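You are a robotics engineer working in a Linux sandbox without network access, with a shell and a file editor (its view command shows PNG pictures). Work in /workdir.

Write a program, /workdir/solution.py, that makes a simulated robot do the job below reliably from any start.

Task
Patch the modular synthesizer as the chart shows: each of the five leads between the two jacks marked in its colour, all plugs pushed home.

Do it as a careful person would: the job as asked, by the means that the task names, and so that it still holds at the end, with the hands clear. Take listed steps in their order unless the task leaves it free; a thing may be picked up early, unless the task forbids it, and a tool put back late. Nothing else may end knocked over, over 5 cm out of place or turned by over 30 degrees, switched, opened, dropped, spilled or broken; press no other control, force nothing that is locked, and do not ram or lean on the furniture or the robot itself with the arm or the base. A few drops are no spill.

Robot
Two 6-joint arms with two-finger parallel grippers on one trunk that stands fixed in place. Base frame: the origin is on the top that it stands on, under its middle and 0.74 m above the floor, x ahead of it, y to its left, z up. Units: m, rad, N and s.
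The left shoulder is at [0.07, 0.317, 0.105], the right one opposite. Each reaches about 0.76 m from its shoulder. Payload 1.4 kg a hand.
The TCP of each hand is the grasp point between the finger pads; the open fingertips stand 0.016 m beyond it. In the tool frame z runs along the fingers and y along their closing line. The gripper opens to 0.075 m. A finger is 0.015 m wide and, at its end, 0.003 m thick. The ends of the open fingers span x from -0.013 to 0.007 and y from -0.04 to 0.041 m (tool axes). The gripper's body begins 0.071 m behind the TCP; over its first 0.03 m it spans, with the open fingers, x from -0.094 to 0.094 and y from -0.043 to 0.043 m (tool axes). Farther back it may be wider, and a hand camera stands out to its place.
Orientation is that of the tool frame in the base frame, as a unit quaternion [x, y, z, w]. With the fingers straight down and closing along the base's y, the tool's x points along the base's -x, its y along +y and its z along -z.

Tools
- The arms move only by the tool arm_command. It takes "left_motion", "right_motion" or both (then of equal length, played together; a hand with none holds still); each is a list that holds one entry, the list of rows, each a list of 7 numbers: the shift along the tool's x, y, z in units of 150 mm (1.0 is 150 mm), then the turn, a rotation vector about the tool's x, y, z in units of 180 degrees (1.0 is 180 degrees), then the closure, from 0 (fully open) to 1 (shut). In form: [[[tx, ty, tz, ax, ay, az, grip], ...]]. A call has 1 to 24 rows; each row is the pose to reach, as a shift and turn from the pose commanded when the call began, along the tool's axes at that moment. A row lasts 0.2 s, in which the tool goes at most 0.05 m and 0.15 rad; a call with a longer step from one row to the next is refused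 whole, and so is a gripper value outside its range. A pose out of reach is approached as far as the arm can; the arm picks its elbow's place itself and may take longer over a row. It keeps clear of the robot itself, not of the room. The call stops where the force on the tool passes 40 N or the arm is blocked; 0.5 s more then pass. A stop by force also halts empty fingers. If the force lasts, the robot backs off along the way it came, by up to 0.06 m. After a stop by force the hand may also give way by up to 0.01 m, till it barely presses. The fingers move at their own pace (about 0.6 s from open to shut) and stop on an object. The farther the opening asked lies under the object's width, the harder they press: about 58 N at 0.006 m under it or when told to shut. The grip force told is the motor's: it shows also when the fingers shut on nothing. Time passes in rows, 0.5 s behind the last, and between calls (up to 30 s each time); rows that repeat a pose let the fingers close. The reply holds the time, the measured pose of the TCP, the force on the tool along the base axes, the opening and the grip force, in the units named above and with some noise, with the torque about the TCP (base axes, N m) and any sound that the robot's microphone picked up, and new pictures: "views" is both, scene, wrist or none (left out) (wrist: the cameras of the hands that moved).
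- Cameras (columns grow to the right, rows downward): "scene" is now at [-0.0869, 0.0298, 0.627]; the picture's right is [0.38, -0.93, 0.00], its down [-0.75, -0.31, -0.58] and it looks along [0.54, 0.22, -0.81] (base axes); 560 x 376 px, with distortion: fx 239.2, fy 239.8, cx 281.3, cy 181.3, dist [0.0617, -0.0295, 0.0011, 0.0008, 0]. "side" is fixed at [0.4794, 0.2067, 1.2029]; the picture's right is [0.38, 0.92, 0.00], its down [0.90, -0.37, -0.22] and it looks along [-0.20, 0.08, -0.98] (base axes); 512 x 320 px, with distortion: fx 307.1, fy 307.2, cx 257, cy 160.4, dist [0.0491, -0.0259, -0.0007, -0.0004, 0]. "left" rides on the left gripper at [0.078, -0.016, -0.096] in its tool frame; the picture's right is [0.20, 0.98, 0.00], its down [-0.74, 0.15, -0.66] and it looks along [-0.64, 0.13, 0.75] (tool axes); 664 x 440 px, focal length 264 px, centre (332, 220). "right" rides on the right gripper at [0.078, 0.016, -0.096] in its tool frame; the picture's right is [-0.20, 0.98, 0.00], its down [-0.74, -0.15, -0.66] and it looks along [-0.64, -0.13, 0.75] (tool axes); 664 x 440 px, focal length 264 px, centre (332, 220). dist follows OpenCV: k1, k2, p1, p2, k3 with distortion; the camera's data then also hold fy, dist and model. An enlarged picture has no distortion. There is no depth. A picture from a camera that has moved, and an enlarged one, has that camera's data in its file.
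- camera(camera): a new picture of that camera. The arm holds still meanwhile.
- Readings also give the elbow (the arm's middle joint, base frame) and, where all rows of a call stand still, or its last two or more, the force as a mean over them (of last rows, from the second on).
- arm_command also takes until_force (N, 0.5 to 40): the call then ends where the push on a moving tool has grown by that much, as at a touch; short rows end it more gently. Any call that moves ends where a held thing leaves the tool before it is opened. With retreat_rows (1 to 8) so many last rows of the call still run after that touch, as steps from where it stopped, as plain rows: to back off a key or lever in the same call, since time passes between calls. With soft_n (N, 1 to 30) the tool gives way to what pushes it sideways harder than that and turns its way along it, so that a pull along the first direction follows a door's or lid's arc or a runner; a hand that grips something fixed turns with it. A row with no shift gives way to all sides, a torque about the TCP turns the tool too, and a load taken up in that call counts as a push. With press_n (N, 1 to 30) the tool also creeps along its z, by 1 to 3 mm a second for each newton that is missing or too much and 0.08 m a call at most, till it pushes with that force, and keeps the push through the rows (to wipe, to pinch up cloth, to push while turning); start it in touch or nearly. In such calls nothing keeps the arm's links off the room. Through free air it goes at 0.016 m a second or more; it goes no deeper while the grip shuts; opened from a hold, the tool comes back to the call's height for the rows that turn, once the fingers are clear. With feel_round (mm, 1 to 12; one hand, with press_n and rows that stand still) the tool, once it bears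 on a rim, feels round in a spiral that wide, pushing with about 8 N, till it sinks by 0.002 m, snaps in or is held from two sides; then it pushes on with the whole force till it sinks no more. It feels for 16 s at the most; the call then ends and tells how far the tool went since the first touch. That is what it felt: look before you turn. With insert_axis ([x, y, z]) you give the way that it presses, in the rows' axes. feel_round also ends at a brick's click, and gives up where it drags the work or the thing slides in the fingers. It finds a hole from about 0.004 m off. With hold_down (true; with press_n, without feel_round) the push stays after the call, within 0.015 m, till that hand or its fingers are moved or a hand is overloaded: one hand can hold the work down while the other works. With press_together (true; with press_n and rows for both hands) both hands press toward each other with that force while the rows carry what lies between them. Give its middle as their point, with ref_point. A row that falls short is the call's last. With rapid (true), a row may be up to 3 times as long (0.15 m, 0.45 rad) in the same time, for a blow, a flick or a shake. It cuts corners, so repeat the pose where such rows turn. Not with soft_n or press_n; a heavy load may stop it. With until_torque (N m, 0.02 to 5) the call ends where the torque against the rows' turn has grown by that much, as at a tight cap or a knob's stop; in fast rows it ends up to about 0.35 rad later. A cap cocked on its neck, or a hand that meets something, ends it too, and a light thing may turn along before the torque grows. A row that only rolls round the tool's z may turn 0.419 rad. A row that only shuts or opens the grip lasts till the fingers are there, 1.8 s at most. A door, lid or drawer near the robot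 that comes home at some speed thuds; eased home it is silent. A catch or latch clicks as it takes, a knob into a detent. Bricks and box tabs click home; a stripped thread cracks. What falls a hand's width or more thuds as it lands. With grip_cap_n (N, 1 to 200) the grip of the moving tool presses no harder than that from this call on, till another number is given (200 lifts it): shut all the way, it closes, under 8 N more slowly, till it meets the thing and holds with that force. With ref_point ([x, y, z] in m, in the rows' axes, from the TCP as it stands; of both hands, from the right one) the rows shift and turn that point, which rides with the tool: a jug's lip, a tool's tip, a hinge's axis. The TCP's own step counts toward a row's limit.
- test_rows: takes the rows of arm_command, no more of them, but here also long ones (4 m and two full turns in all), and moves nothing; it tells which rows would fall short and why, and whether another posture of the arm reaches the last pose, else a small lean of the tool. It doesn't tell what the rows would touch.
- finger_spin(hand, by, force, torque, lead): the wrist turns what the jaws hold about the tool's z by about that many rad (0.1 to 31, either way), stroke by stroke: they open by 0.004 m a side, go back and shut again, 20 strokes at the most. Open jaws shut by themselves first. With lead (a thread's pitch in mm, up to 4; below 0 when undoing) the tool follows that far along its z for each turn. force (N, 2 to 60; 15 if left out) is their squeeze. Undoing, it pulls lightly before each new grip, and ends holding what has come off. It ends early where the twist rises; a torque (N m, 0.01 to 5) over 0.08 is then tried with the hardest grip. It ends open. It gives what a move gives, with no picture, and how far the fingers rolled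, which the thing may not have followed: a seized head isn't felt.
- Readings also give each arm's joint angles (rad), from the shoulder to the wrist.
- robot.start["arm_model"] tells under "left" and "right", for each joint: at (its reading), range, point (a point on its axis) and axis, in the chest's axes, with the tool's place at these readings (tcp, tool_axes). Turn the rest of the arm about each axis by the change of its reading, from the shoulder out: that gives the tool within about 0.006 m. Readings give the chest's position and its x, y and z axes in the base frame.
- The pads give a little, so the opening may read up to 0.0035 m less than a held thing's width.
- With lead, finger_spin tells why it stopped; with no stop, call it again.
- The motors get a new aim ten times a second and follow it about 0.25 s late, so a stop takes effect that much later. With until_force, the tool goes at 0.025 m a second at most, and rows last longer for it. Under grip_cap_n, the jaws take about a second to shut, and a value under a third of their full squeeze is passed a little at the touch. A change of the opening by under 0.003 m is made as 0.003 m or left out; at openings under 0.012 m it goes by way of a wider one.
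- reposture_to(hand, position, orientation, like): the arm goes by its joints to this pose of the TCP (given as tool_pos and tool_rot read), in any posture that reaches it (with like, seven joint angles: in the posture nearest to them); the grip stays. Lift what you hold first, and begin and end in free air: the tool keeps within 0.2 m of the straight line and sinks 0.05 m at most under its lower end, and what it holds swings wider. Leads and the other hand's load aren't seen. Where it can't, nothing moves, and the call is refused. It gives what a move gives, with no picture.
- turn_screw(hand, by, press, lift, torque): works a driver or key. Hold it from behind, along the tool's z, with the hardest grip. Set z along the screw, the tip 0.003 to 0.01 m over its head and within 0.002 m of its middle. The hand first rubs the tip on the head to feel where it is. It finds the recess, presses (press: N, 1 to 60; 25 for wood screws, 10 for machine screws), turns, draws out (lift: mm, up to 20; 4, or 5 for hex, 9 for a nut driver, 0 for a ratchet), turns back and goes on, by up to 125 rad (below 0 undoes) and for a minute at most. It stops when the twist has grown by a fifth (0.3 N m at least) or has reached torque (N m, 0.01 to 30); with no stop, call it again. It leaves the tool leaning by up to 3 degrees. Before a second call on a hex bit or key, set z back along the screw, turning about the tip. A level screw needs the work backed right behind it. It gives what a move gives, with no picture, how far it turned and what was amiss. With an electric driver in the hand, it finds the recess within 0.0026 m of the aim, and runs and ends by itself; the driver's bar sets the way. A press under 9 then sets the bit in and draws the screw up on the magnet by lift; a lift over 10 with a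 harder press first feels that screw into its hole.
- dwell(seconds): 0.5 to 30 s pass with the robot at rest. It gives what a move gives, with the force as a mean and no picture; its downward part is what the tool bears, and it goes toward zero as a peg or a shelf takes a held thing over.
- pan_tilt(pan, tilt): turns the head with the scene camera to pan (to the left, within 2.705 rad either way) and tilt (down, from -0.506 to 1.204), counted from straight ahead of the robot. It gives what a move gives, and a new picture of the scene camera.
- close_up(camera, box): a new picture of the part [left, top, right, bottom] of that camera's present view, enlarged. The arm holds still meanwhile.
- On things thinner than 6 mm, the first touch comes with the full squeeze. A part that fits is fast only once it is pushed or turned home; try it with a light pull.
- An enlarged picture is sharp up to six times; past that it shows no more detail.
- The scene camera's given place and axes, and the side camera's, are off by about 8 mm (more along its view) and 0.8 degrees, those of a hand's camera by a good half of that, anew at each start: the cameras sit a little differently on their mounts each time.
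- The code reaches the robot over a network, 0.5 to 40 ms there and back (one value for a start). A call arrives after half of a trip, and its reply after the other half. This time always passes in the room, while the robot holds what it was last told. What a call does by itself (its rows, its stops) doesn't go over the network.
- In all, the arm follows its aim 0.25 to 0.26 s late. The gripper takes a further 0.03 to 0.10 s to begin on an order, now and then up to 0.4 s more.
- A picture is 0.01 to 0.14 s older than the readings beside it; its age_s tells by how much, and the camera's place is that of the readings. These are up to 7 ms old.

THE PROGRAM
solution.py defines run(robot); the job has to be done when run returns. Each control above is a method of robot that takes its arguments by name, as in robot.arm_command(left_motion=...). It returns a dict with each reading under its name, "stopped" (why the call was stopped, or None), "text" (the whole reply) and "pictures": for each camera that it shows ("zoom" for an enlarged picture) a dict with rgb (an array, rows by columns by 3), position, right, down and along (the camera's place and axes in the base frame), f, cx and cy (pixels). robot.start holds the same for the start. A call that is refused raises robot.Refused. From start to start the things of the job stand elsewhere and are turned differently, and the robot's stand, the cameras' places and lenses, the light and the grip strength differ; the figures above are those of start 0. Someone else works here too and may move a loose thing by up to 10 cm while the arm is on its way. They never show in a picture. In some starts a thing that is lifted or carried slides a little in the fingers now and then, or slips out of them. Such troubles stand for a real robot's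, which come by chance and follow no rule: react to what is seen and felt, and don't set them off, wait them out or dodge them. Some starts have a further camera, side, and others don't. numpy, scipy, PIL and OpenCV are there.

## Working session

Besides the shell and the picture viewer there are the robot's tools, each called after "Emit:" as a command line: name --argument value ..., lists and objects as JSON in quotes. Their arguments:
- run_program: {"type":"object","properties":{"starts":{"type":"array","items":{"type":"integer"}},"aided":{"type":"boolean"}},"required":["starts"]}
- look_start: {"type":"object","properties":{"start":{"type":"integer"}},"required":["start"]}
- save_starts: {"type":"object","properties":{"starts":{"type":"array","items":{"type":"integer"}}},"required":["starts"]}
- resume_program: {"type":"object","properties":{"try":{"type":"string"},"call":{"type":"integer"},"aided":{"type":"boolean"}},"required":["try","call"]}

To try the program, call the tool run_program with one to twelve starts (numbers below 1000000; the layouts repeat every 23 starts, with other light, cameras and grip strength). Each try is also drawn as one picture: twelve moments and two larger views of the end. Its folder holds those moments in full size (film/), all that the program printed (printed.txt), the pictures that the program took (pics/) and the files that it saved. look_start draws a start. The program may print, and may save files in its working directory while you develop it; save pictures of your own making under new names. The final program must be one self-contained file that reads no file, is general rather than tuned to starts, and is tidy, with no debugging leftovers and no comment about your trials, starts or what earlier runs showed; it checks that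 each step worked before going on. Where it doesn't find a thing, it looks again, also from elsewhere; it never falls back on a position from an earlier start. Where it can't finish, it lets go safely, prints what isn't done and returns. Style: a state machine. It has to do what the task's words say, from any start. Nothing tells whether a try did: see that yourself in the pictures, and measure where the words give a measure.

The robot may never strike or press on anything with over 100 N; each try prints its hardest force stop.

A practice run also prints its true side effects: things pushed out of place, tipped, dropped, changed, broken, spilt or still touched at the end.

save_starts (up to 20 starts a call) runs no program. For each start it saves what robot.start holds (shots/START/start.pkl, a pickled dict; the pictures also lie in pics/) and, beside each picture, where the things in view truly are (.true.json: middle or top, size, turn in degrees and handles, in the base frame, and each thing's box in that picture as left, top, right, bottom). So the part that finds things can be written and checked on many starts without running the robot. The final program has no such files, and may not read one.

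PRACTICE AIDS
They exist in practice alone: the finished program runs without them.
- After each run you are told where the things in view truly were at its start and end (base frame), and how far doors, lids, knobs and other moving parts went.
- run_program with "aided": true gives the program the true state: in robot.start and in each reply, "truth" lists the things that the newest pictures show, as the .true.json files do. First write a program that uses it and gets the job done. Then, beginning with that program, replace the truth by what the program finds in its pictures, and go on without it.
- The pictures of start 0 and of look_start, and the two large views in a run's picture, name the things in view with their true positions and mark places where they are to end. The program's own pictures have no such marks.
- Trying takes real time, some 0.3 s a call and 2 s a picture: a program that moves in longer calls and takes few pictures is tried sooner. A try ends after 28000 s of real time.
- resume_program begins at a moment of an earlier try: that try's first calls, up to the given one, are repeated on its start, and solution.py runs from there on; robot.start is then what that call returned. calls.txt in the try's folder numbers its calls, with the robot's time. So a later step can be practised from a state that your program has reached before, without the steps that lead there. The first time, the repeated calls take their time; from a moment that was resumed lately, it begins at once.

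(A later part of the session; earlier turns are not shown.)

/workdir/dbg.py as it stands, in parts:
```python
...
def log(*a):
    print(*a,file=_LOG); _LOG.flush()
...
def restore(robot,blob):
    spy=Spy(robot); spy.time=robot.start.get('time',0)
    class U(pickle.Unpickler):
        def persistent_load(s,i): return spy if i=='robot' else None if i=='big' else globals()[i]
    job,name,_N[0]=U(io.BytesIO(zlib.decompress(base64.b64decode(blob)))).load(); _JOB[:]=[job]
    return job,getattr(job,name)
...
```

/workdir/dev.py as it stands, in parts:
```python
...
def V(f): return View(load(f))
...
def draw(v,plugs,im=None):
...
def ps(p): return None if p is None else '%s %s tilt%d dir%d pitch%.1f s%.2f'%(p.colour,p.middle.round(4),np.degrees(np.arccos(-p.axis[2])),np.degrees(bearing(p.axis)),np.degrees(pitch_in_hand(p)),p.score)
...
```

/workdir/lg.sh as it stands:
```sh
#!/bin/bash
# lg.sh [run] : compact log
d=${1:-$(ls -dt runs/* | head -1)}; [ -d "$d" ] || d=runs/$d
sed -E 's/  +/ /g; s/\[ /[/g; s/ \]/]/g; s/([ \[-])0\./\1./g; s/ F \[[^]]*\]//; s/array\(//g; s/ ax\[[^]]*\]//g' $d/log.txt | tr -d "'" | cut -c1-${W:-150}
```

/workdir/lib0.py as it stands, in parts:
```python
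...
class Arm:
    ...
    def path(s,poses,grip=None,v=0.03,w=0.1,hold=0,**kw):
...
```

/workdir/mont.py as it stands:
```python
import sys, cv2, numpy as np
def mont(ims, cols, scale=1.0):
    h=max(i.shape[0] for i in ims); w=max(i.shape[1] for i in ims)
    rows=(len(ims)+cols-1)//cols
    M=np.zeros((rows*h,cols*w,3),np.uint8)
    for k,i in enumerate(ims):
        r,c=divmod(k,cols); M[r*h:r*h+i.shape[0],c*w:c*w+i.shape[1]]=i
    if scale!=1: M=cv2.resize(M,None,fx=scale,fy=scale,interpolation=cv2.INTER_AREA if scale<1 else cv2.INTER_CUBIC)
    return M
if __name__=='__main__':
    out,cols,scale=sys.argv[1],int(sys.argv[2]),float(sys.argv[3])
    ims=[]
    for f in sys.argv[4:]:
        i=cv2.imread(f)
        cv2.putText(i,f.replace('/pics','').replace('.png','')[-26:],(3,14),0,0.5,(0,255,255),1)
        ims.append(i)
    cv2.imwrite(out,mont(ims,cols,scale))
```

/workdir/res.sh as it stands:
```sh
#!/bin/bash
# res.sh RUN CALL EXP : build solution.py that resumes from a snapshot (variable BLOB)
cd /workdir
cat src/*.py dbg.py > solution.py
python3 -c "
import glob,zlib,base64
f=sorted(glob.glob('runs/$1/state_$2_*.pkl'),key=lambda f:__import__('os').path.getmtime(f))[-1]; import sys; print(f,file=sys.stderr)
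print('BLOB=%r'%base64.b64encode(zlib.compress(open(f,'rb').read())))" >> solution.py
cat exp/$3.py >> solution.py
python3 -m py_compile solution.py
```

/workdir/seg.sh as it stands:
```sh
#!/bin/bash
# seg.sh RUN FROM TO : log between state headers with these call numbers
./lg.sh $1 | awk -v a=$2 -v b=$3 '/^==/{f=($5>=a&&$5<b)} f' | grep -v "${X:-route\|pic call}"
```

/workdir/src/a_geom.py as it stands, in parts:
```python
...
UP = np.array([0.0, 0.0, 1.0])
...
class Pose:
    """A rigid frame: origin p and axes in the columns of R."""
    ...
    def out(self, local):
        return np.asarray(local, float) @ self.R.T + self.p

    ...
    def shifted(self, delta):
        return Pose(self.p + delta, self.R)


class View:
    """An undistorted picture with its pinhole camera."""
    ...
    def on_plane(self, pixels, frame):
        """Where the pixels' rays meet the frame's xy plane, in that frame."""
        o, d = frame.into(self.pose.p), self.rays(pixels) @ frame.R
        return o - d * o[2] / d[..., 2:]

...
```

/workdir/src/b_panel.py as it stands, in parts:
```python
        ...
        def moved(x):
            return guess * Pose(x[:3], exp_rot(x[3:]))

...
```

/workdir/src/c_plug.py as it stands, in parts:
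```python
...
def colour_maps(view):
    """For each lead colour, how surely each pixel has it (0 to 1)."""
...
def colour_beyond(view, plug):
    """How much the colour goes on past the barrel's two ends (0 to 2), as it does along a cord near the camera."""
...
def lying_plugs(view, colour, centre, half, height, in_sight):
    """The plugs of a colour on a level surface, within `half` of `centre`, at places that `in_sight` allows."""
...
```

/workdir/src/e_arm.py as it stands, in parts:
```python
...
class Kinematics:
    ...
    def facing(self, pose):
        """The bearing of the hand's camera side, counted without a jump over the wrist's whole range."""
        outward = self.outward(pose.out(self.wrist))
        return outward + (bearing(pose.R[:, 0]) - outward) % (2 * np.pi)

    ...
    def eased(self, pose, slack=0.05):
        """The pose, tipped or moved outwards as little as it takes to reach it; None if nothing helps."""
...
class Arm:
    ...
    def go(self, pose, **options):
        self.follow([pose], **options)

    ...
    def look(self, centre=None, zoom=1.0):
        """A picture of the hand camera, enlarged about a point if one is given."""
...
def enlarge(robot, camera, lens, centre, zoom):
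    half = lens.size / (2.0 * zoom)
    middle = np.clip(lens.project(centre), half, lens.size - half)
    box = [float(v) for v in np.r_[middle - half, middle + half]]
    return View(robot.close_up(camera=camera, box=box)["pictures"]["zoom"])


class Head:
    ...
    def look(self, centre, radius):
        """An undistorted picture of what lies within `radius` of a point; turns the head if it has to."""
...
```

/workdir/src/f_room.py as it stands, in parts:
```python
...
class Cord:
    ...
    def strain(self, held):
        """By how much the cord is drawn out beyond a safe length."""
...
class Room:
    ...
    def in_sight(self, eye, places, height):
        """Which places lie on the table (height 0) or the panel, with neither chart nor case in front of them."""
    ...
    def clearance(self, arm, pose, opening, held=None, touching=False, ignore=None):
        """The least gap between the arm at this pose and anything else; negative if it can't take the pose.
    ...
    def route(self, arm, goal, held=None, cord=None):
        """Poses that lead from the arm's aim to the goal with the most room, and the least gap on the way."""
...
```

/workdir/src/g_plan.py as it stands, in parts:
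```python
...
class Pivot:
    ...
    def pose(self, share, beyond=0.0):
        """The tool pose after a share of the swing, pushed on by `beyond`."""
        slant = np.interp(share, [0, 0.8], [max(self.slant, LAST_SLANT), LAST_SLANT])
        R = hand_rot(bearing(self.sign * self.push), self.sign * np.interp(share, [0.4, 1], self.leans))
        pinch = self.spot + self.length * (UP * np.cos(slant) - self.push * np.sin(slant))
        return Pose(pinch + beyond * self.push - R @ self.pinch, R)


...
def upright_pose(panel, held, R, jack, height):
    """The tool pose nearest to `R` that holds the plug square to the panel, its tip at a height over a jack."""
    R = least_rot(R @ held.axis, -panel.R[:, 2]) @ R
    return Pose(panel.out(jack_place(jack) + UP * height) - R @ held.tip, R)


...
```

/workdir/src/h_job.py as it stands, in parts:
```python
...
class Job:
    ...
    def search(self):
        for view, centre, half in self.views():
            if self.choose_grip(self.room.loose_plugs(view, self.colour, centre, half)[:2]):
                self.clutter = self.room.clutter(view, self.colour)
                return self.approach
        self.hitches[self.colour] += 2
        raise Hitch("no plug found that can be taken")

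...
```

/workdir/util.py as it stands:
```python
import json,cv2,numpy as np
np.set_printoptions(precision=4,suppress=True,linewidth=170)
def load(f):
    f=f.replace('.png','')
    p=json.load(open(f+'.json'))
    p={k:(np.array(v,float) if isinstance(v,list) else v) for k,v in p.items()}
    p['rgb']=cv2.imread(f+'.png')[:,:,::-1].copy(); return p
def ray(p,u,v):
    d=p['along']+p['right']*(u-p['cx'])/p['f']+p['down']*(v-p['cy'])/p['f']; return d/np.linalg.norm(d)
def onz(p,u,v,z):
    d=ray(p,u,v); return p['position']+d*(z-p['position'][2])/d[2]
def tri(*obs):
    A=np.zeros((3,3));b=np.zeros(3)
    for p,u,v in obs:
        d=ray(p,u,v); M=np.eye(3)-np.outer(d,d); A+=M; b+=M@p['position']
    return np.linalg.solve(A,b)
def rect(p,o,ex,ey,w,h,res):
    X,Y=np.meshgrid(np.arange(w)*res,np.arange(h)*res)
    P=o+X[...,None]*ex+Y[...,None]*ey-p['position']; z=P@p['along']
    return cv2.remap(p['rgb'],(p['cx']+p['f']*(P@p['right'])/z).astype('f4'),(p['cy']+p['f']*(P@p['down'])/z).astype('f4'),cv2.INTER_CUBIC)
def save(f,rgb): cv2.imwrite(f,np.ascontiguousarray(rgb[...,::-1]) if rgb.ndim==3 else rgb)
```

View /workdir/runs/021_start2/film.png

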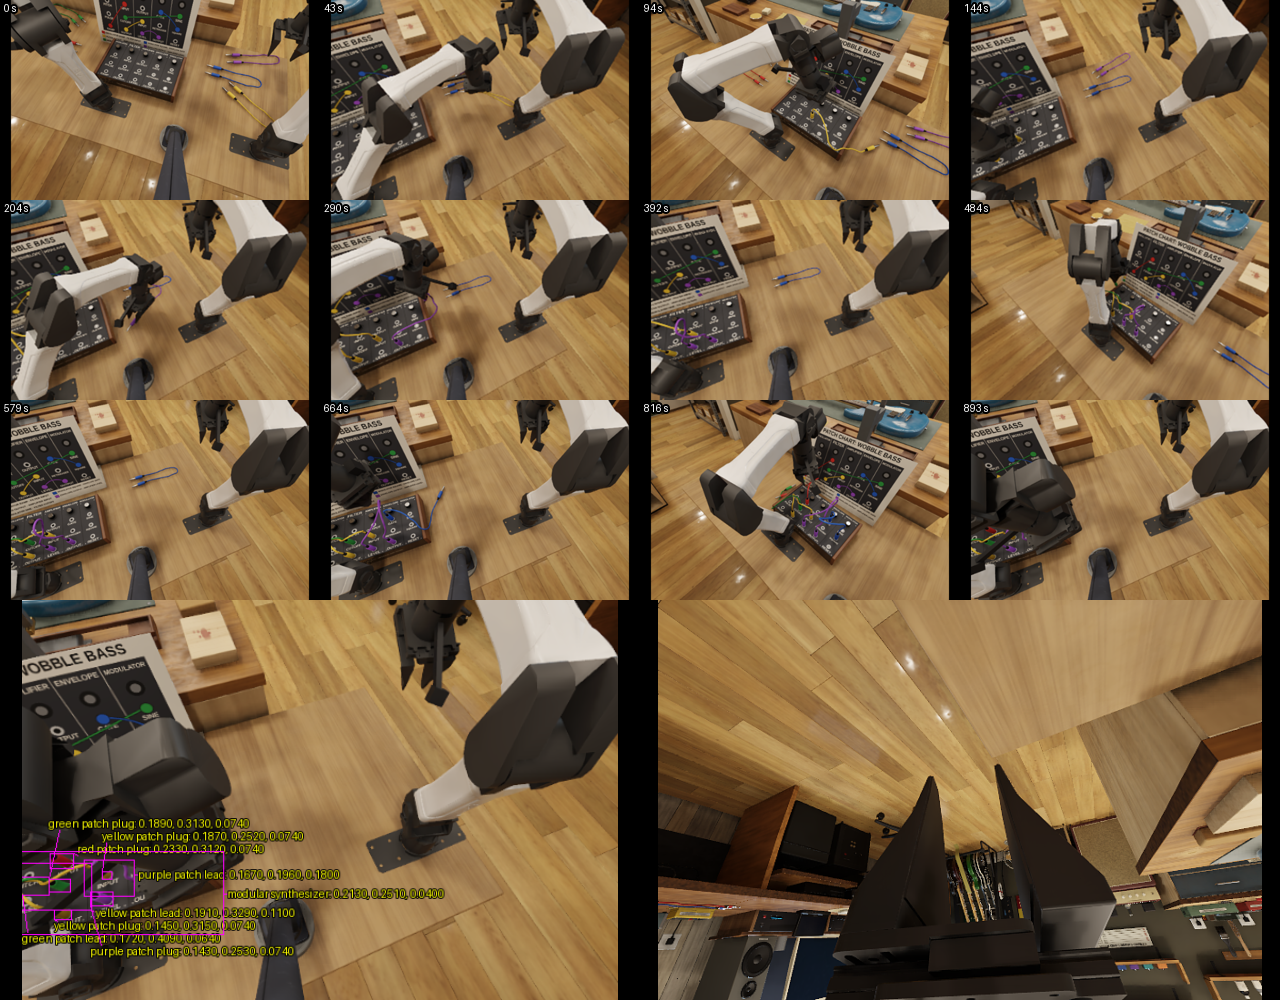

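```bash
cd /workdir && cat > pic.py <<'E'
# pic.py cols scale RUN:call[,call..] ...  -> v/a.png with the first picture at or after each call
import sys,glob,re,cv2,os
from mont import mont
def table(run):
    calls=[int(m.group(1)) for m in re.finditer(r'pic call (\d+)',open('runs/%s/log.txt'%run).read())]
    files=sorted((f for f in glob.glob('runs/%s/pics/*.png'%run) if not os.path.basename(f).startswith('000')),key=lambda f:int(os.path.basename(f).split('_')[0]))
    if len(calls)!=len(files): print('mismatch',len(calls),len(files)); files=files[-len(calls):]
    return list(zip(calls,files))
if __name__=='__main__':
    ims=[]
    for a in sys.argv[3:]:
        run,cs=a.split(':'); T=table(run)
        for c in cs.split(','):
            k,f=next((k,f) for k,f in T if k>=int(c)); i=cv2.imread(f); print(k,f)
            cv2.putText(i,'%s c%d'%(run[-7:],k),(3,22),0,0.8,(0,255,255),2); ims.append(i)
    cv2.imwrite('v/a.png',mont(ims,int(sys.argv[1]),float(sys.argv[2])))
E
python3 pic.py 3 0.7 021_start2:273,314,316,471,477,505 021_start5:326,364,879; ./seg.sh 021_start5 331 343 | cut -c1-125; ./seg.sh 021_start5 886 896 | cut -c1-125
```

```text
273 runs/021_start2/pics/308_left.png
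314 runs/021_start2/pics/351_left.png
316 runs/021_start2/pics/353_scene.png
472 runs/021_start2/pics/514_zoom.png
478 runs/021_start2/pics/520_zoom.png
506 runs/021_start2/pics/550_zoom.png
331 runs/021_start5/pics/373_zoom.png
365 runs/021_start5/pics/409_zoom.png
879 runs/021_start5/pics/938_zoom.png
== turn_plug purple call 331 t384
 pivot ([.243, .121, .031]), push, 87, slant, 54, [-10., 15.]), L0.051, strain .000 w145)
 l T t385.4 p [.24 .067 .124] z [.4 .01 -.92] f0 err [.6 -.4 -2.6] o .0128 56.9
 l T t386.8 p [.242 .073 .159] z [.35 -.01 -.94] f12 err [-.5 -.2 .2] o .0128 57.2
 l T t388.5 p [.243 .076 .156] z [.16 -.07 -.98] f49 err [-1. -.2 -.6] o .0128 56.6
 l T t390.2 p [.239 .066 .16] z [-.01 -.17 -.98] f87 err [-.5 .3 -.4] o .0128 57.1
 l T t391.4 p [.243 .062 .112] z [-.01 -.17 -.98] f87 err [1.1 -.3 2.1] o .0128 56.7
 l T t392.3 p [.24 .065 .077] z [-.01 -.17 -.98] f87 err [.8 .1 1.2] o .0128 56.8
 l t393.5 p [.24 .066 .076] z [-.01 -.17 -.98] f87 err [.4 .3 .] o .0133 5.8
 l t395.2 p [.24 .081 .077] z [-.01 -.21 -.98] f87 err [-.5 -8.7 1.] o .0133 6.0
 l t399.0 p [.242 .097 .095] z [.01 .19 -.98] f87 err [.5 -14.3 -2.8] o .0133 4.4
 held purple [-.0069 -.0004 .0173] dir4 pitch14 s0.90 tip [.0047 .0005 .0633]
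HITCH stopped in row 3 (left hand): the held thing left the tool; the commanded pose is now the measured one
== recover purple call 342 t401
 l t402.3 p [.242 .122 .097] z [.01 .25 -.97] f87 err [. . .] o .0329 .1
 l t404.0 p [.243 .122 .176] z [.16 .04 -.99] f89 err [.5 .6 -1.] o .0329 .2
== turn_plug purple call 886 t998
 pivot ([.242, .123, .032]), push, 87, slant, 52, [-20., 15.]), L0.050, strain .000 w152)
 l T t999.6 p [.246 .04 .126] z [.25 .11 -.96] f21 err [-.2 1.9 -2.5] o .0128 57.4
 l T t1000.9 p [.246 .05 .157] z [.19 .05 -.98] f33 err [-.6 -.1 -.2] o .0128 57.5
 l T t1002.6 p [.243 .069 .153] z [.04 -.17 -.99] f65 err [-.1 .8 -.7] o .0128 56.3
 l T t1004.1 p [.24 .07 .144] z [-.01 -.33 -.94] f87 err [-.4 1.4 1.2] o .0128 56.7
 l T t1005.3 p [.24 .07 .094] z [-. -.34 -.94] f87 err [-.6 1.1 1.6] o .0128 57.1
 l T t1006.0 p [.239 .071 .077] z [-.01 -.34 -.94] f87 err [-.4 .3 1.9] o .0128 57.0
 l t1007.2 p [.238 .071 .077] z [-.01 -.34 -.94] f87 err [-.7 .4 1.5] o .0135 6.0
 l t1008.9 p [.24 .086 .078] z [-.02 -.38 -.93] f86 err [-.1 -8.5 3.4] o .0137 5.3
HITCH stopped in row 13 (left hand): the held thing left the tool; the commanded pose is now the measured one
== recover purple call 895 t1012
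 l t1012.8 p [.24 .117 .096] z [.01 .07 -1.] f87 err [. .1 .1] o .0329 .1
 l t1014.5 p [.24 .117 .175] z [.07 -.01 -1.] f87 err [-.1 -.7 -.5] o .0329 .1
```

View /workdir/v/a.png

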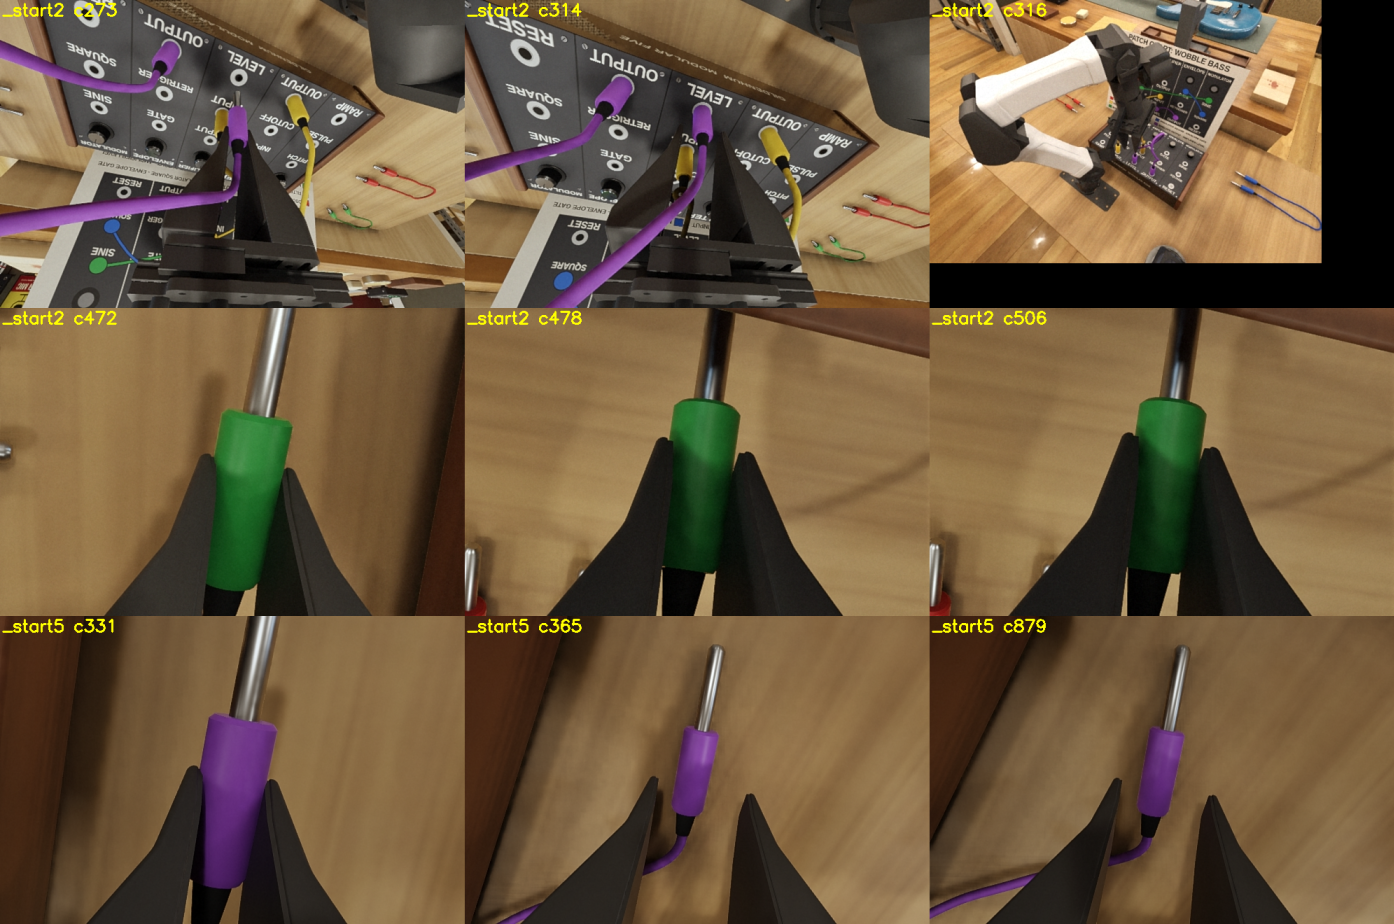

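```bash
cd /workdir && cat > exp/hook1.py <<'E'
def run(robot):
    job,state=restore(robot,BLOB); a=job.left
    def shot(): job.head.look(a.pose.out([0.03,0,-0.05]),0.13)
    shot()
    if 'side' in robot.start['pictures'] or True:
        try:
            v=View(job.robot.camera(camera='side')['pictures']['side']); enlarge(job.robot,'side',v,a.pose.out([0.03,0,-0.05]),4)
        except Exception as e: print(e)
    for k in range(4):
        a.go(a.kin.eased(a.aim.shifted(UP*0.02))); shot()
E
./res.sh 021_start2 314 hook1
```

```text
runs/021_start2/state_314_withdraw.pkl
```

Emit:
resume_program --try "021_start2" --call 314

```text
start 2: the program ran to its end; ended at 351 s after 12 calls; force stops 0; side effects: ms yellow lead is still touched; ms purple lead is still touched; picture: runs/022_start2/film.png
truly, at the start (base frame, m): red patch lead middle [0.288, 0.696, 0.003]; red patch plug middle [0.3, 0.571, 0.007], turned 178.0 degrees; red patch plug middle [0.26, 0.574, 0.007], turned 178.0 degrees; yellow patch lead middle [0.201, -0.286, 0.003]; yellow patch plug middle [0.252, -0.172, 0.007], turned -31.0 degrees; yellow patch plug middle [0.286, -0.194, 0.007], turned -32.0 degrees; green patch lead middle [0.481, 0.741, 0.003]; green patch plug middle [0.455, 0.617, 0.007], turned 152.0 degrees; green patch plug middle [0.421, 0.637, 0.007], turned 151.0 degrees; blue patch lead middle [0.34, -0.217, 0.003]; blue patch plug middle [0.324, -0.094, 0.007], turned 0.0 degrees; blue patch plug middle [0.364, -0.095, 0.007], turned 0.0 degrees; purple patch lead middle [0.469, -0.289, 0.003]; purple patch plug middle [0.416, -0.175, 0.007], turned 18.0 degrees; purple patch plug middle [0.455, -0.165, 0.007], turned 17.0 degrees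; modular synthesizer middle [0.239, 0.204, 0.04], turned -91.0 degrees
truly, at the end (base frame, m): red patch lead middle [0.288, 0.696, 0.003]; red patch plug middle [0.3, 0.571, 0.007], turned 178.0 degrees; red patch plug middle [0.26, 0.574, 0.007], turned 178.0 degrees; yellow patch lead middle [0.215, 0.245, 0.185]; yellow patch plug middle [0.213, 0.205, 0.074], turned -93.0 degrees; yellow patch plug middle [0.17, 0.267, 0.074], turned 68.0 degrees; green patch lead middle [0.481, 0.741, 0.003]; green patch plug middle [0.455, 0.617, 0.007], turned 152.0 degrees; green patch plug middle [0.421, 0.637, 0.007], turned 151.0 degrees; blue patch lead middle [0.343, -0.218, 0.003]; blue patch plug middle [0.324, -0.094, 0.007], turned 3.0 degrees; blue patch plug middle [0.364, -0.095, 0.007], turned -1.0 degrees; purple patch lead middle [0.142, 0.16, 0.185]; purple patch plug middle [0.168, 0.144, 0.074], turned -77.0 degrees; purple patch plug middle [0.169, 0.205, 0.074], turned 167.0 degrees; modular synthesizer middle [0.239, 0.204, 0.04], turned -91.0 degrees
```

```bash
cd /workdir && ./lg.sh | grep -v "pic call"; ls runs/022_start2/pics | grep png | tr '\n' ' '; python3 mont.py v/a.png 3 0.85 $(ls runs/022_start2/pics/*zoom.png | tail -6)
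```

```text
 l t348.6 p [.185 .206 .128] z [.03 -.01 -1.] f-172 err [-1.1 -.9 -.9] o .0274 .1
 l t349.4 p [.184 .206 .148] z [.03 -.01 -1.] f-173 err [-2.1 -.6 -.8] o .0274 .0
 l t350.1 p [.174 .209 .164] z [.01 -.03 -1.] f-172 err [-11.8 2.3 -4.6] o .0274 .1
 l t351.1 p [.16 .205 .178] z [.07 -.12 -.99] f-171 err [-25.8 -1.8 -10.] o .0278 .7
354_left.png 355_scene.png 356_zoom.png 357_side.png 358_zoom.png 360_zoom.png 362_zoom.png 364_zoom.png 366_zoom.png 
```

View /workdir/v/a.png

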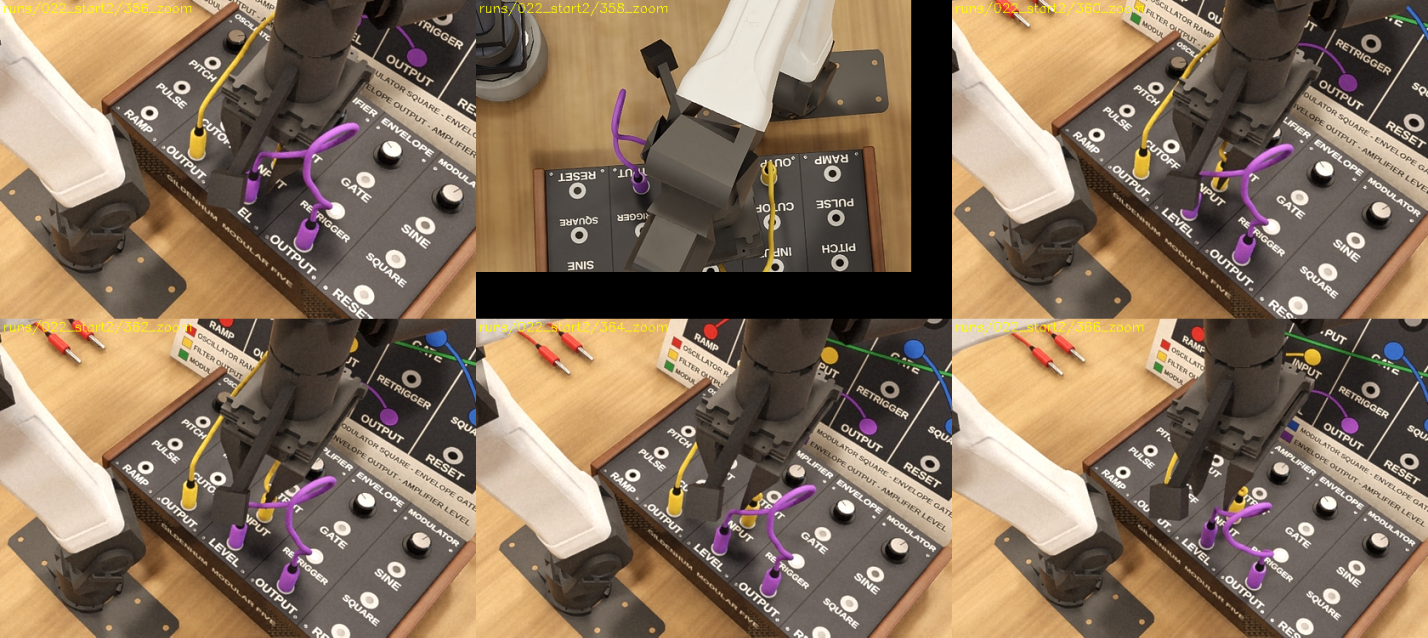

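```bash
cd /workdir && cat >> dev.py <<'E'
def snap(run,call,name='*'):
    f=sorted(glob.glob('/workdir/runs/%s/state_%s_%s.pkl'%(run,call,name)),key=__import__('os').path.getmtime)[-1]
    class U(pickle.Unpickler):
        def persistent_load(s,i): return None if i in('robot','big') else globals()[i]
    return U(open(f,'rb')).load()[0]
E
cat > t10.py <<'E'
from dev import *
for run,call in (('021_start2',445),('021_start5',260),('021_start5',302)):
    j=snap(run,call,'carry'); a=j.left; room=j.room
    goal=a.kin.eased(upright_pose(room.panel,j.held,j.stance,j.jack,0.06),0.03)
    t=time.time(); path,gap=room.route(a,goal,j.held,j.cord); print(run,call,'gap',gap,'n',len(path),'t',time.time()-t,'w0',np.degrees(j.cord.winding),'end',j.cord.end)
    c=j.cord
    for p in path[:12]:
        c=c.moved(p); print('  ',p.p.round(3),int(np.degrees(a.kin.facing(p))),'gap %.3f'%room.clearance(a,p,0,j.held),'strain %.3f'%c.strain(j.held),'w %d'%np.degrees(c.winding),'tip z %.3f'%p.out(j.held.tip)[2])
E
python3 t10.py; ./seg.sh 021_start5 260 263 | cut -c1-120;  ./seg.sh 021_start5 302 305 | cut -c1-120
```

```text
021_start2 445 gap -0.009232412888368704 n 25 t 0.1821756362915039 w0 -138.9660764132824 end [0.1883 0.3131 0.111 ]
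   [0.286 0.45  0.098] 104 gap 0.023 strain 0.000 w -132 tip z 0.027
   [0.294 0.437 0.102] 103 gap 0.011 strain 0.000 w -129 tip z 0.031
   [0.3   0.423 0.106] 102 gap -0.001 strain 0.000 w -125 tip z 0.035
   [0.306 0.409 0.11 ] 101 gap -0.009 strain 0.000 w -120 tip z 0.039
   [0.311 0.394 0.114] 100 gap -0.004 strain 0.000 w -116 tip z 0.043
   [0.316 0.38  0.118] 98 gap -0.000 strain 0.000 w -111 tip z 0.047
   [0.319 0.365 0.123] 97 gap 0.003 strain 0.000 w -106 tip z 0.051
   [0.321 0.349 0.127] 96 gap 0.006 strain 0.000 w -101 tip z 0.055
   [0.323 0.334 0.131] 95 gap 0.008 strain 0.000 w -96 tip z 0.059
   [0.323 0.319 0.135] 94 gap 0.009 strain 0.000 w -91 tip z 0.063
   [0.323 0.303 0.139] 93 gap 0.009 strain 0.000 w -85 tip z 0.068
   [0.321 0.288 0.144] 91 gap 0.008 strain 0.000 w -80 tip z 0.072
021_start5 260 gap -0.005398599167413999 n 17 t 0.17908048629760742 w0 122.63467190693504 end [0.1635 0.2321 0.111 ]
   [0.29  0.093 0.107] 249 gap 0.016 strain 0.000 w 115 tip z 0.042
   [0.292 0.112 0.12 ] 248 gap -0.001 strain 0.000 w 110 tip z 0.054
   [0.291 0.131 0.131] 248 gap -0.005 strain 0.000 w 105 tip z 0.066
   [0.289 0.149 0.142] 248 gap -0.002 strain 0.000 w 99 tip z 0.076
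   [0.286 0.167 0.152] 247 gap 0.002 strain 0.000 w 93 tip z 0.086
   [0.281 0.184 0.16 ] 247 gap 0.011 strain 0.000 w 87 tip z 0.095
   [0.274 0.201 0.168] 246 gap 0.019 strain 0.000 w 80 tip z 0.103
   [0.266 0.216 0.175] 246 gap 0.025 strain 0.000 w 73 tip z 0.109
   [0.257 0.231 0.181] 245 gap 0.032 strain 0.000 w 65 tip z 0.116
   [0.248 0.244 0.185] 245 gap 0.039 strain 0.000 w 55 tip z 0.121
   [0.237 0.255 0.189] 244 gap 0.046 strain 0.000 w 45 tip z 0.125
   [0.226 0.266 0.192] 244 gap 0.038 strain 0.000 w 34 tip z 0.128
021_start5 302 gap -0.004358270399067663 n 17 t 0.17369484901428223 w0 129.26033725559748 end [0.1635 0.2321 0.111 ]
   [0.29  0.093 0.104] 249 gap 0.013 strain 0.000 w 120 tip z 0.044
   [0.291 0.112 0.116] 248 gap -0.004 strain 0.000 w 115 tip z 0.056
   [0.291 0.132 0.128] 248 gap -0.004 strain 0.000 w 110 tip z 0.067
   [0.289 0.15  0.138] 247 gap -0.002 strain 0.000 w 105 tip z 0.077
   [0.285 0.168 0.147] 247 gap 0.003 strain 0.000 w 99 tip z 0.087
   [0.28  0.186 0.156] 247 gap 0.011 strain 0.000 w 92 tip z 0.095
   [0.274 0.202 0.164] 246 gap 0.019 strain 0.000 w 85 tip z 0.103
   [0.266 0.217 0.17 ] 246 gap 0.026 strain 0.000 w 78 tip z 0.110
   [0.257 0.232 0.176] 245 gap 0.032 strain 0.000 w 69 tip z 0.116
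   [0.247 0.245 0.181] 244 gap 0.040 strain 0.000 w 60 tip z 0.121
   [0.236 0.256 0.184] 244 gap 0.046 strain 0.000 w 50 tip z 0.125
   [0.225 0.266 0.187] 243 gap 0.035 strain 0.000 w 38 tip z 0.128
== turn_plug purple call 260 t288
 stance (2, 2) r0.106 pitch0 .16 -120
 stance (2, 2) r0.106 pitch-1 .16 -120
== carry purple call 260 t288
 l T t289.4 p [.293 .117 .132] z [.1 .09 -.99] f-111 err [1.6 -13.4 .3] o .0122 57.2
 l T t290.8 p [.285 .076 .095] z [.08 .21 -.97] f-110 err [-1.2 2.2 .5] o .0122 56.5
HITCH something holds the hand back
== recover purple call 262 t291
 l t291.5 p [.285 .075 .095] z [.08 .21 -.98] f-110 err [-1.3 1.6 .5] o .0122 57.0
 l t292.4 p [.286 .075 .124] z [.08 .21 -.97] f-110 err [-.9 .8 -.3] o .0122 56.4
== turn_plug purple call 302 t342
 stance (2, 2) r0.106 pitch0 .15 -120
 stance (2, 2) r0.106 pitch-4 .15 -120
== carry purple call 302 t342
 l T t343.5 p [.294 .116 .128] z [.09 .08 -.99] f-111 err [2.7 -15.8 .9] o .0124 57.2
 l T t344.9 p [.287 .075 .091] z [.08 .21 -.97] f-110 err [.3 .9 .] o .0124 56.5
HITCH something holds the hand back
== recover purple call 304 t345
 l t346.2 p [.287 .075 .091] z [.08 .21 -.97] f-110 err [.5 1.1 .1] o .0335 .1
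 l t347.9 p [.286 .075 .17] z [.19 .11 -.98] f-108 err [-.1 .6 -1.5] o .0335 .0
```

```bash
cd /workdir && X="route\| l T\|grip False" W=230 ./seg.sh 021_start2 732 756 | sed 's/pic call//' | head -18;  X="route\| l T\|grip False" W=230 ./seg.sh 021_start3 167 190 | sed 's/pic call//'| head -18; X="route\| l T" W=230 ./seg.sh 021_start3 625 661 | sed 's/pic call//' | head -16; python3 pic.py 3 0.7 021_start2:733,739 021_start3:168,171,626,632
```

```text
== choose_lead red call 732 t816
== search red call 732 t816
  735 camera left (r, [.233, .312, .074], 0) (r, [.222, .466, .007], 91)
 loose []
  737 camera left (r, [.233, .312, .074], 0) (r, [.222, .466, .007], 91)
 loose []
  738 pan_tilt (r, [.233, .312, .074], 0) (r, [.222, .466, .007], 91)
  739 close_up scene (r, [.233, .312, .074], 0) (r, [.222, .466, .007], 91)
 loose []
  741 camera left (r, [.233, .312, .074], 0) (r, [.222, .466, .007], 91)
 loose []
  744 camera left (r, [.233, .312, .074], 0) (r, [.222, .466, .007], 91)
 loose []
  747 camera left (r, [.233, .312, .074], 0) (r, [.222, .466, .007], 91)
 loose []
  751 camera left (r, [.233, .312, .074], 0) (r, [.222, .466, .007], 91)
 loose []
  754 camera left (r, [.233, .312, .074], 0) (r, [.222, .466, .007], 91)
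== choose_lead yellow call 167 t180
== search yellow call 167 t180
  168 close_up scene (y, [.295, .035, .032], 34) (y, [.223, .207, .074], 1)
 loose []
  171 camera left (y, [.295, .035, .032], 34) (y, [.223, .207, .074], 1)
 loose []
  173 camera left (y, [.295, .035, .032], 34) (y, [.223, .207, .074], 1)
 loose []
  175 camera left (y, [.295, .035, .032], 34) (y, [.223, .207, .074], 1)
 loose []
  178 camera left (y, [.295, .035, .032], 34) (y, [.223, .207, .074], 1)
 loose []
  181 camera left (y, [.295, .035, .032], 34) (y, [.223, .207, .074], 1)
 loose []
  185 camera left (y, [.295, .035, .032], 34) (y, [.223, .207, .074], 1)
 loose []
  187 camera left (y, [.295, .035, .032], 34) (y, [.223, .207, .074], 1)
 loose []
== choose_lead blue call 625 t686
== search blue call 625 t686
  626 close_up scene (b, [.268, .146, .074], 1) (b, [.207, .017, .029], 41)
 loose [blue [.2038 .0228 .0362] dir-49 pitch151 s0.84]
 grip False
  629 camera left (b, [.268, .146, .074], 1) (b, [.207, .017, .029], 41)
 loose [blue [.1966 .0099 .0239] dir-51 pitch131 s0.50]
 grip (left, True, blue [.1966 .0099 .0239] dir-51 pitch131 s0.50, [.03, .19, -.98]), 125)
== approach blue call 629 t695
  632 close_up left (b, [.268, .146, .074], 1) (b, [.207, .017, .029], 41)
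 loose [blue [.1954 .0148 .0337] dir-57 pitch154 s0.68]
 grip (left, True, blue [.1954 .0148 .0337] dir-57 pitch154 s0.68, [.13, .05, -.99]), 110)
 l t700.9 p [.19 .015 .067] z [.13 .04 -.99] f110 err [1.1 -3.4 .] o .0334 .1
  634 close_up left (b, [.268, .146, .074], 1) (b, [.207, .017, .029], 41)
 loose []
 grip False
735 runs/021_start2/pics/783_left.png
739 runs/021_start2/pics/787_zoom.png
168 runs/021_start3/pics/196_zoom.png
171 runs/021_start3/pics/199_left.png
626 runs/021_start3/pics/678_zoom.png
632 runs/021_start3/pics/685_zoom.png
```

View /workdir/v/a.png

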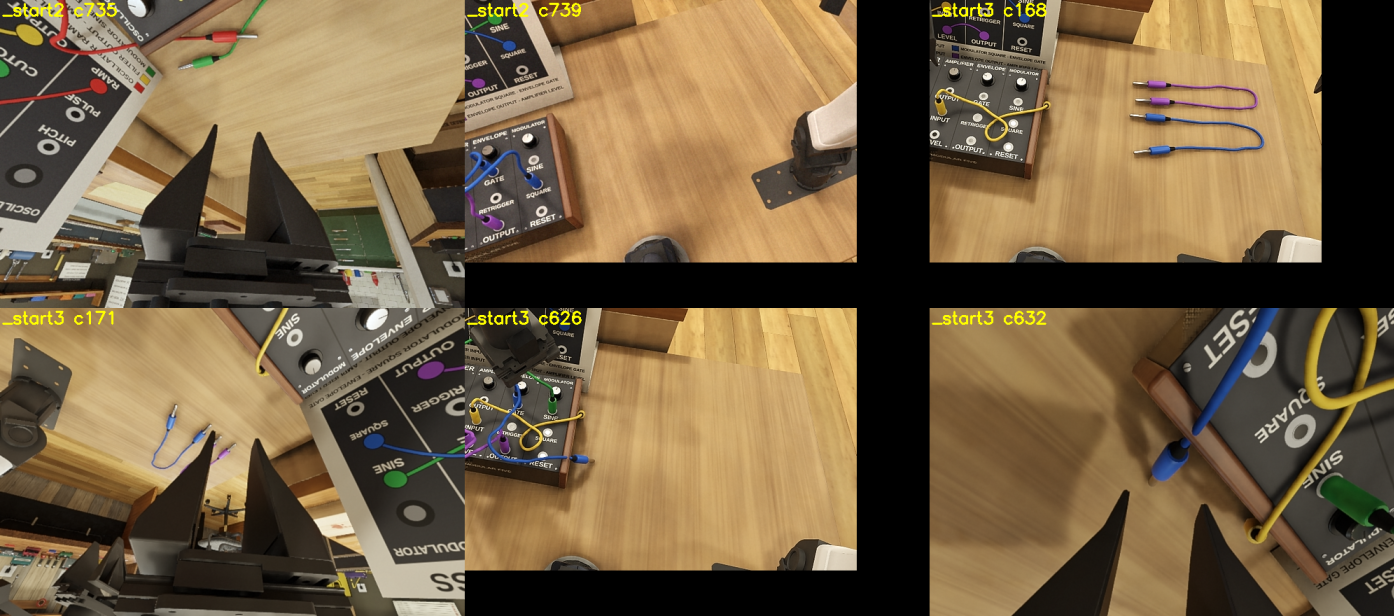

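```bash
cd /workdir && ./seg.sh 021_start3 24 44 | grep -v " l T" | cut -c1-120 | tail -16; ./seg.sh 021_start3 58 67 | grep -v " l T" | cut -c1-120 | head -7; X="route\| l T" ./seg.sh 021_start3 103 122 | cut -c1-125; cat > t11.py <<'E'
from dev import *
j=snap('021_start2',732,'search'); room=j.room
v=V('runs/021_start2/pics/783_left'); c=j.whereabouts['red']; print(c,room.panel.p)
print([ps(p) for p in lying_plugs(v,'red',c,0.2,0.0,lambda p: room.in_sight(v.pose.p,p,0))])
print([ps(p) for p in lying_plugs(v,'red',c,0.2,0.0,lambda p: np.ones(p.shape[:2],bool))])
u=np.array([[300,52]]); print(v.on_plane(u,Pose([0,0,0.007],np.eye(3))), v.rgb[52,290:320:6], colour_maps(v)['red'][52,290:320:6])
E
python3 t11.py
```

```text
 l t45.1 p [.268 -.003 .058] z [.01 -.51 -.86] f91 err [-.7 -4.2 -.] o .0132 5.0
 l t45.8 p [.268 -.002 .059] z [.01 -.52 -.86] f91 err [-.8 -6.9 1.3] o .0132 5.5
 l t46.5 p [.268 -.002 .06] z [.01 -.52 -.85] f90 err [-.6 -9.2 2.4] o .0132 5.4
 l t50.2 p [.268 .014 .088] z [-. .03 -1.] f91 err [.2 -20. -1.5] o .0132 5.3
 held yellow [-.0051 .0004 .0118] dir0 pitch28 s0.90 tip [.0173 .0004 .0537]
 l t51.3 p [.269 .014 .088] z [-. .03 -1.] f91 err [.3 -19.9 -1.5] o .0124 53.2
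 l t52.4 p [.268 -.003 .089] z [-.02 .11 -.99] f91 err [-1.4 -1.5 .1] o .0124 52.5
 held yellow [-.0069 .0007 .0143] dir0 pitch31 s0.92 tip [.0181 .0008 .0547]
== turn_plug yellow call 39 t52
 pivot ([.268, .038, .034]), push, 91, slant, 31, [., 7.]), L0.048, strain .000 w-37)
 l t54.5 p [.268 -.001 .087] z [-. .01 -1.] f91 err [-.3 .6 -1.8] o .0132 5.9
 l t55.6 p [.268 .015 .087] z [.01 -.02 -1.] f91 err [-.2 -7.5 -1.2] o .0132 5.6
HITCH stopped in row 10 (left hand): the held thing left the tool; the commanded pose is now the measured one
== recover yellow call 43 t58
 l t59.4 p [.268 .034 .096] z [-.01 .11 -.99] f91 err [-.1 . -.1] o .033 .0
 l t61.1 p [.269 .035 .173] z [.1 -.06 -.99] f92 err [.8 .2 -2.8] o .033 .1
== turn_plug yellow call 58 t73
 pivot ([.268, .038, .031]), push, 91, slant, 50, [-30., 7.]), L0.051, strain .000 w0)
 l t80.0 p [.268 -.016 .066] z [.01 -.49 -.87] f91 err [-1.7 1.5 -2.5] o .0134 5.7
 l t81.6 p [.27 .003 .069] z [.01 -.5 -.86] f91 err [.1 -3.5 .6] o .0137 5.2
HITCH stopped in row 16 (left hand): the held thing left the tool; the commanded pose is now the measured one
== recover yellow call 66 t85
 l t86.2 p [.269 .03 .088] z [-. .11 -.99] f91 err [-.4 -.3 -.1] o .033 .0
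== take_aim yellow call 103 t125
 pic call 104 close_up left (y, [.302, .033, .03], 39) (y, [.225, .207, .118], 7)
 held yellow [-.0066 -. .0141] dir1 pitch14 s0.89 tip [.0049 .0003 .0601]
 pic call 105 camera left (y, [.302, .033, .03], 39) (y, [.225, .207, .118], 7)
 panel [.2235 .2049 .0703] [-1.8 -1.2 -.6] 8
== align yellow call 105 t125
 l t126.4 p [.221 .217 .142] z [.03 -.27 -.96] f94 err [.6 .5 -.3] o .012 52.5
 l t127.1 p [.222 .217 .137] z [.03 -.27 -.96] f94 err [.7 .4 -.8] o .012 52.6
 l t127.8 p [.221 .216 .136] z [.03 -.28 -.96] f94 err [-. -.2 -.1] o .012 53.1
 pic call 109 camera left (y, [.302, .033, .03], 39) (y, [.221, .207, .11], 2)
 panel [.2237 .2052 .0711] [-1.8 -1.4 -.6] 8
 tip [-.8 -1.2 5.5] tilt [-.2 -.4] k1.000
 l t128.7 p [.222 .217 .135] z [.04 -.28 -.96] f94 err [1. .2 -.6] o .012 53.1
 pic call 111 camera left (y, [.302, .033, .03], 39) (y, [.223, .208, .11], 2)
 panel [.2241 .2057 .0709] [-1.7 -1.5 -.6] 7
 tip [.7 -.4 5.3] tilt [.1 -.4] k1.000
 l t129.6 p [.221 .217 .135] z [.04 -.27 -.96] f94 err [.6 -.3 -.7] o .012 52.6
 pic call 113 camera left (y, [.302, .033, .03], 39) (y, [.222, .209, .11], 2)
 panel [.2234 .205 .071] [-1.6 -1.5 -.8] 8
 tip [.3 .2 5.2] tilt [. -.1] k1.000
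== enter yellow call 113 t130
 l t131.4 p [.223 .215 .12] z [.04 -.28 -.96] f93 err [1.8 -1.2 .9] o .012 52.6
 tip [1.4 -1.3 -10.4] tilt [.2 -.4] k1.000
 l t132.9 p [.222 .216 .111] z [.02 -.26 -.96] f94 err [11.3 -7.4 7.4] o .012 53.4
 l t134.2 p [.222 .215 .112] z [.03 -.27 -.96] f93 err [2.1 -1.8 -.1] o .012 52.9
 pic call 117 camera left (y, [.303, .033, .03], 38) (y, [.223, .207, .086], 1)
 panel [.2225 .2053 .071] [-1.6 -1.3 -.9] 8
 tip [1.1 -.8 -18.5] tilt [.1 .1] k1.000
== regrip yellow call 117 t134
 l t135.3 p [.222 .216 .112] z [.03 -.26 -.96] f94 err [2.1 -1.1 -.] o .0239 .0
 l t136.1 p [.219 .217 .115] z [.03 -.24 -.97] f94 err [.3 -.3 -1.2] o .0239 .1
 l t136.8 p [.22 .217 .117] z [.04 -.24 -.97] f94 err [-.8 .4 -.4] o .0239 .1
 l t138.1 p [.221 .219 .118] z [.05 -.22 -.97] f94 err [.4 2.4 .1] o .0044 52.9
HITCH the plug has left the jack
[0.2573 0.516  0.    ] [0.1872 0.2515 0.066 ]
[]
[]
[[0.2507 0.4482 0.    ]] [[114  32  18]
 [ 33  30  27]
 [ 69  28  24]
 [190  61  55]
 [190  63  54]] [0.5175 0.     0.0788 0.9484 0.9066]
```

```bash
cd /workdir && cat > piv.py <<'E'
import re,sys,glob
for d in sorted(glob.glob('runs/%s_*'%sys.argv[1])):
    L=open(d+'/log.txt').read().split('\n'); 
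    for i,l in enumerate(L):
        if l.startswith('      pivot ('):
            head=next(x for x in L[i::-1] if x.startswith('==')).split()
            p0=next(re.search(r'pitch(-?\d+)',x).group(1) for x in L[i::-1] if x.startswith('      held'))
            out=[];last=''
            for x in L[i+1:]:
                if x.startswith('=='): break
                if x.startswith('HITCH'): out.append('LOST')
                m=re.search(r'err \[([^\]]*)\]',x)
                if m: e=[float(v) for v in m.group(1).split()]; last='%.0f'%((e[0]**2+e[1]**2)**.5)
                if x.startswith('      held'): out.append('%s(%s)'%(re.search(r'pitch(-?\d+)',x).group(1),last))
            print(d[-7:],head[2][:3],head[4],'from',p0,re.search(r"L0\.(\d+)",l).group(1),re.search(r"w(-?\d+)",l).group(0),' '.join(out))
E
python3 piv.py 021 | sort -k5 -n | column -c 200; cat > t11.py <<'E'
from dev import *
j=snap('021_start2',732,'search'); room=j.room
v=V('runs/021_start2/pics/783_left'); c=j.whereabouts['red']
_r=resting_plug
def resting_plug(*a):
    p=_r(*a); print(ps(p),colour_beyond(v,p)); P.append(p); return p
P=[]
lying_plugs(v,'red',c,0.2,0.0,lambda p: room.in_sight(v.pose.p,p,0))
m=(colour_maps(v)['red']*255).astype(np.uint8)
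save('v/a.png',mont([cv2.resize(i[20:100,240:400],None,fx=4,fy=4) for i in (draw(v,P),np.dstack([m]*3))],2))
E
python3 t11.py
```

```text
bash: column: command not found
```

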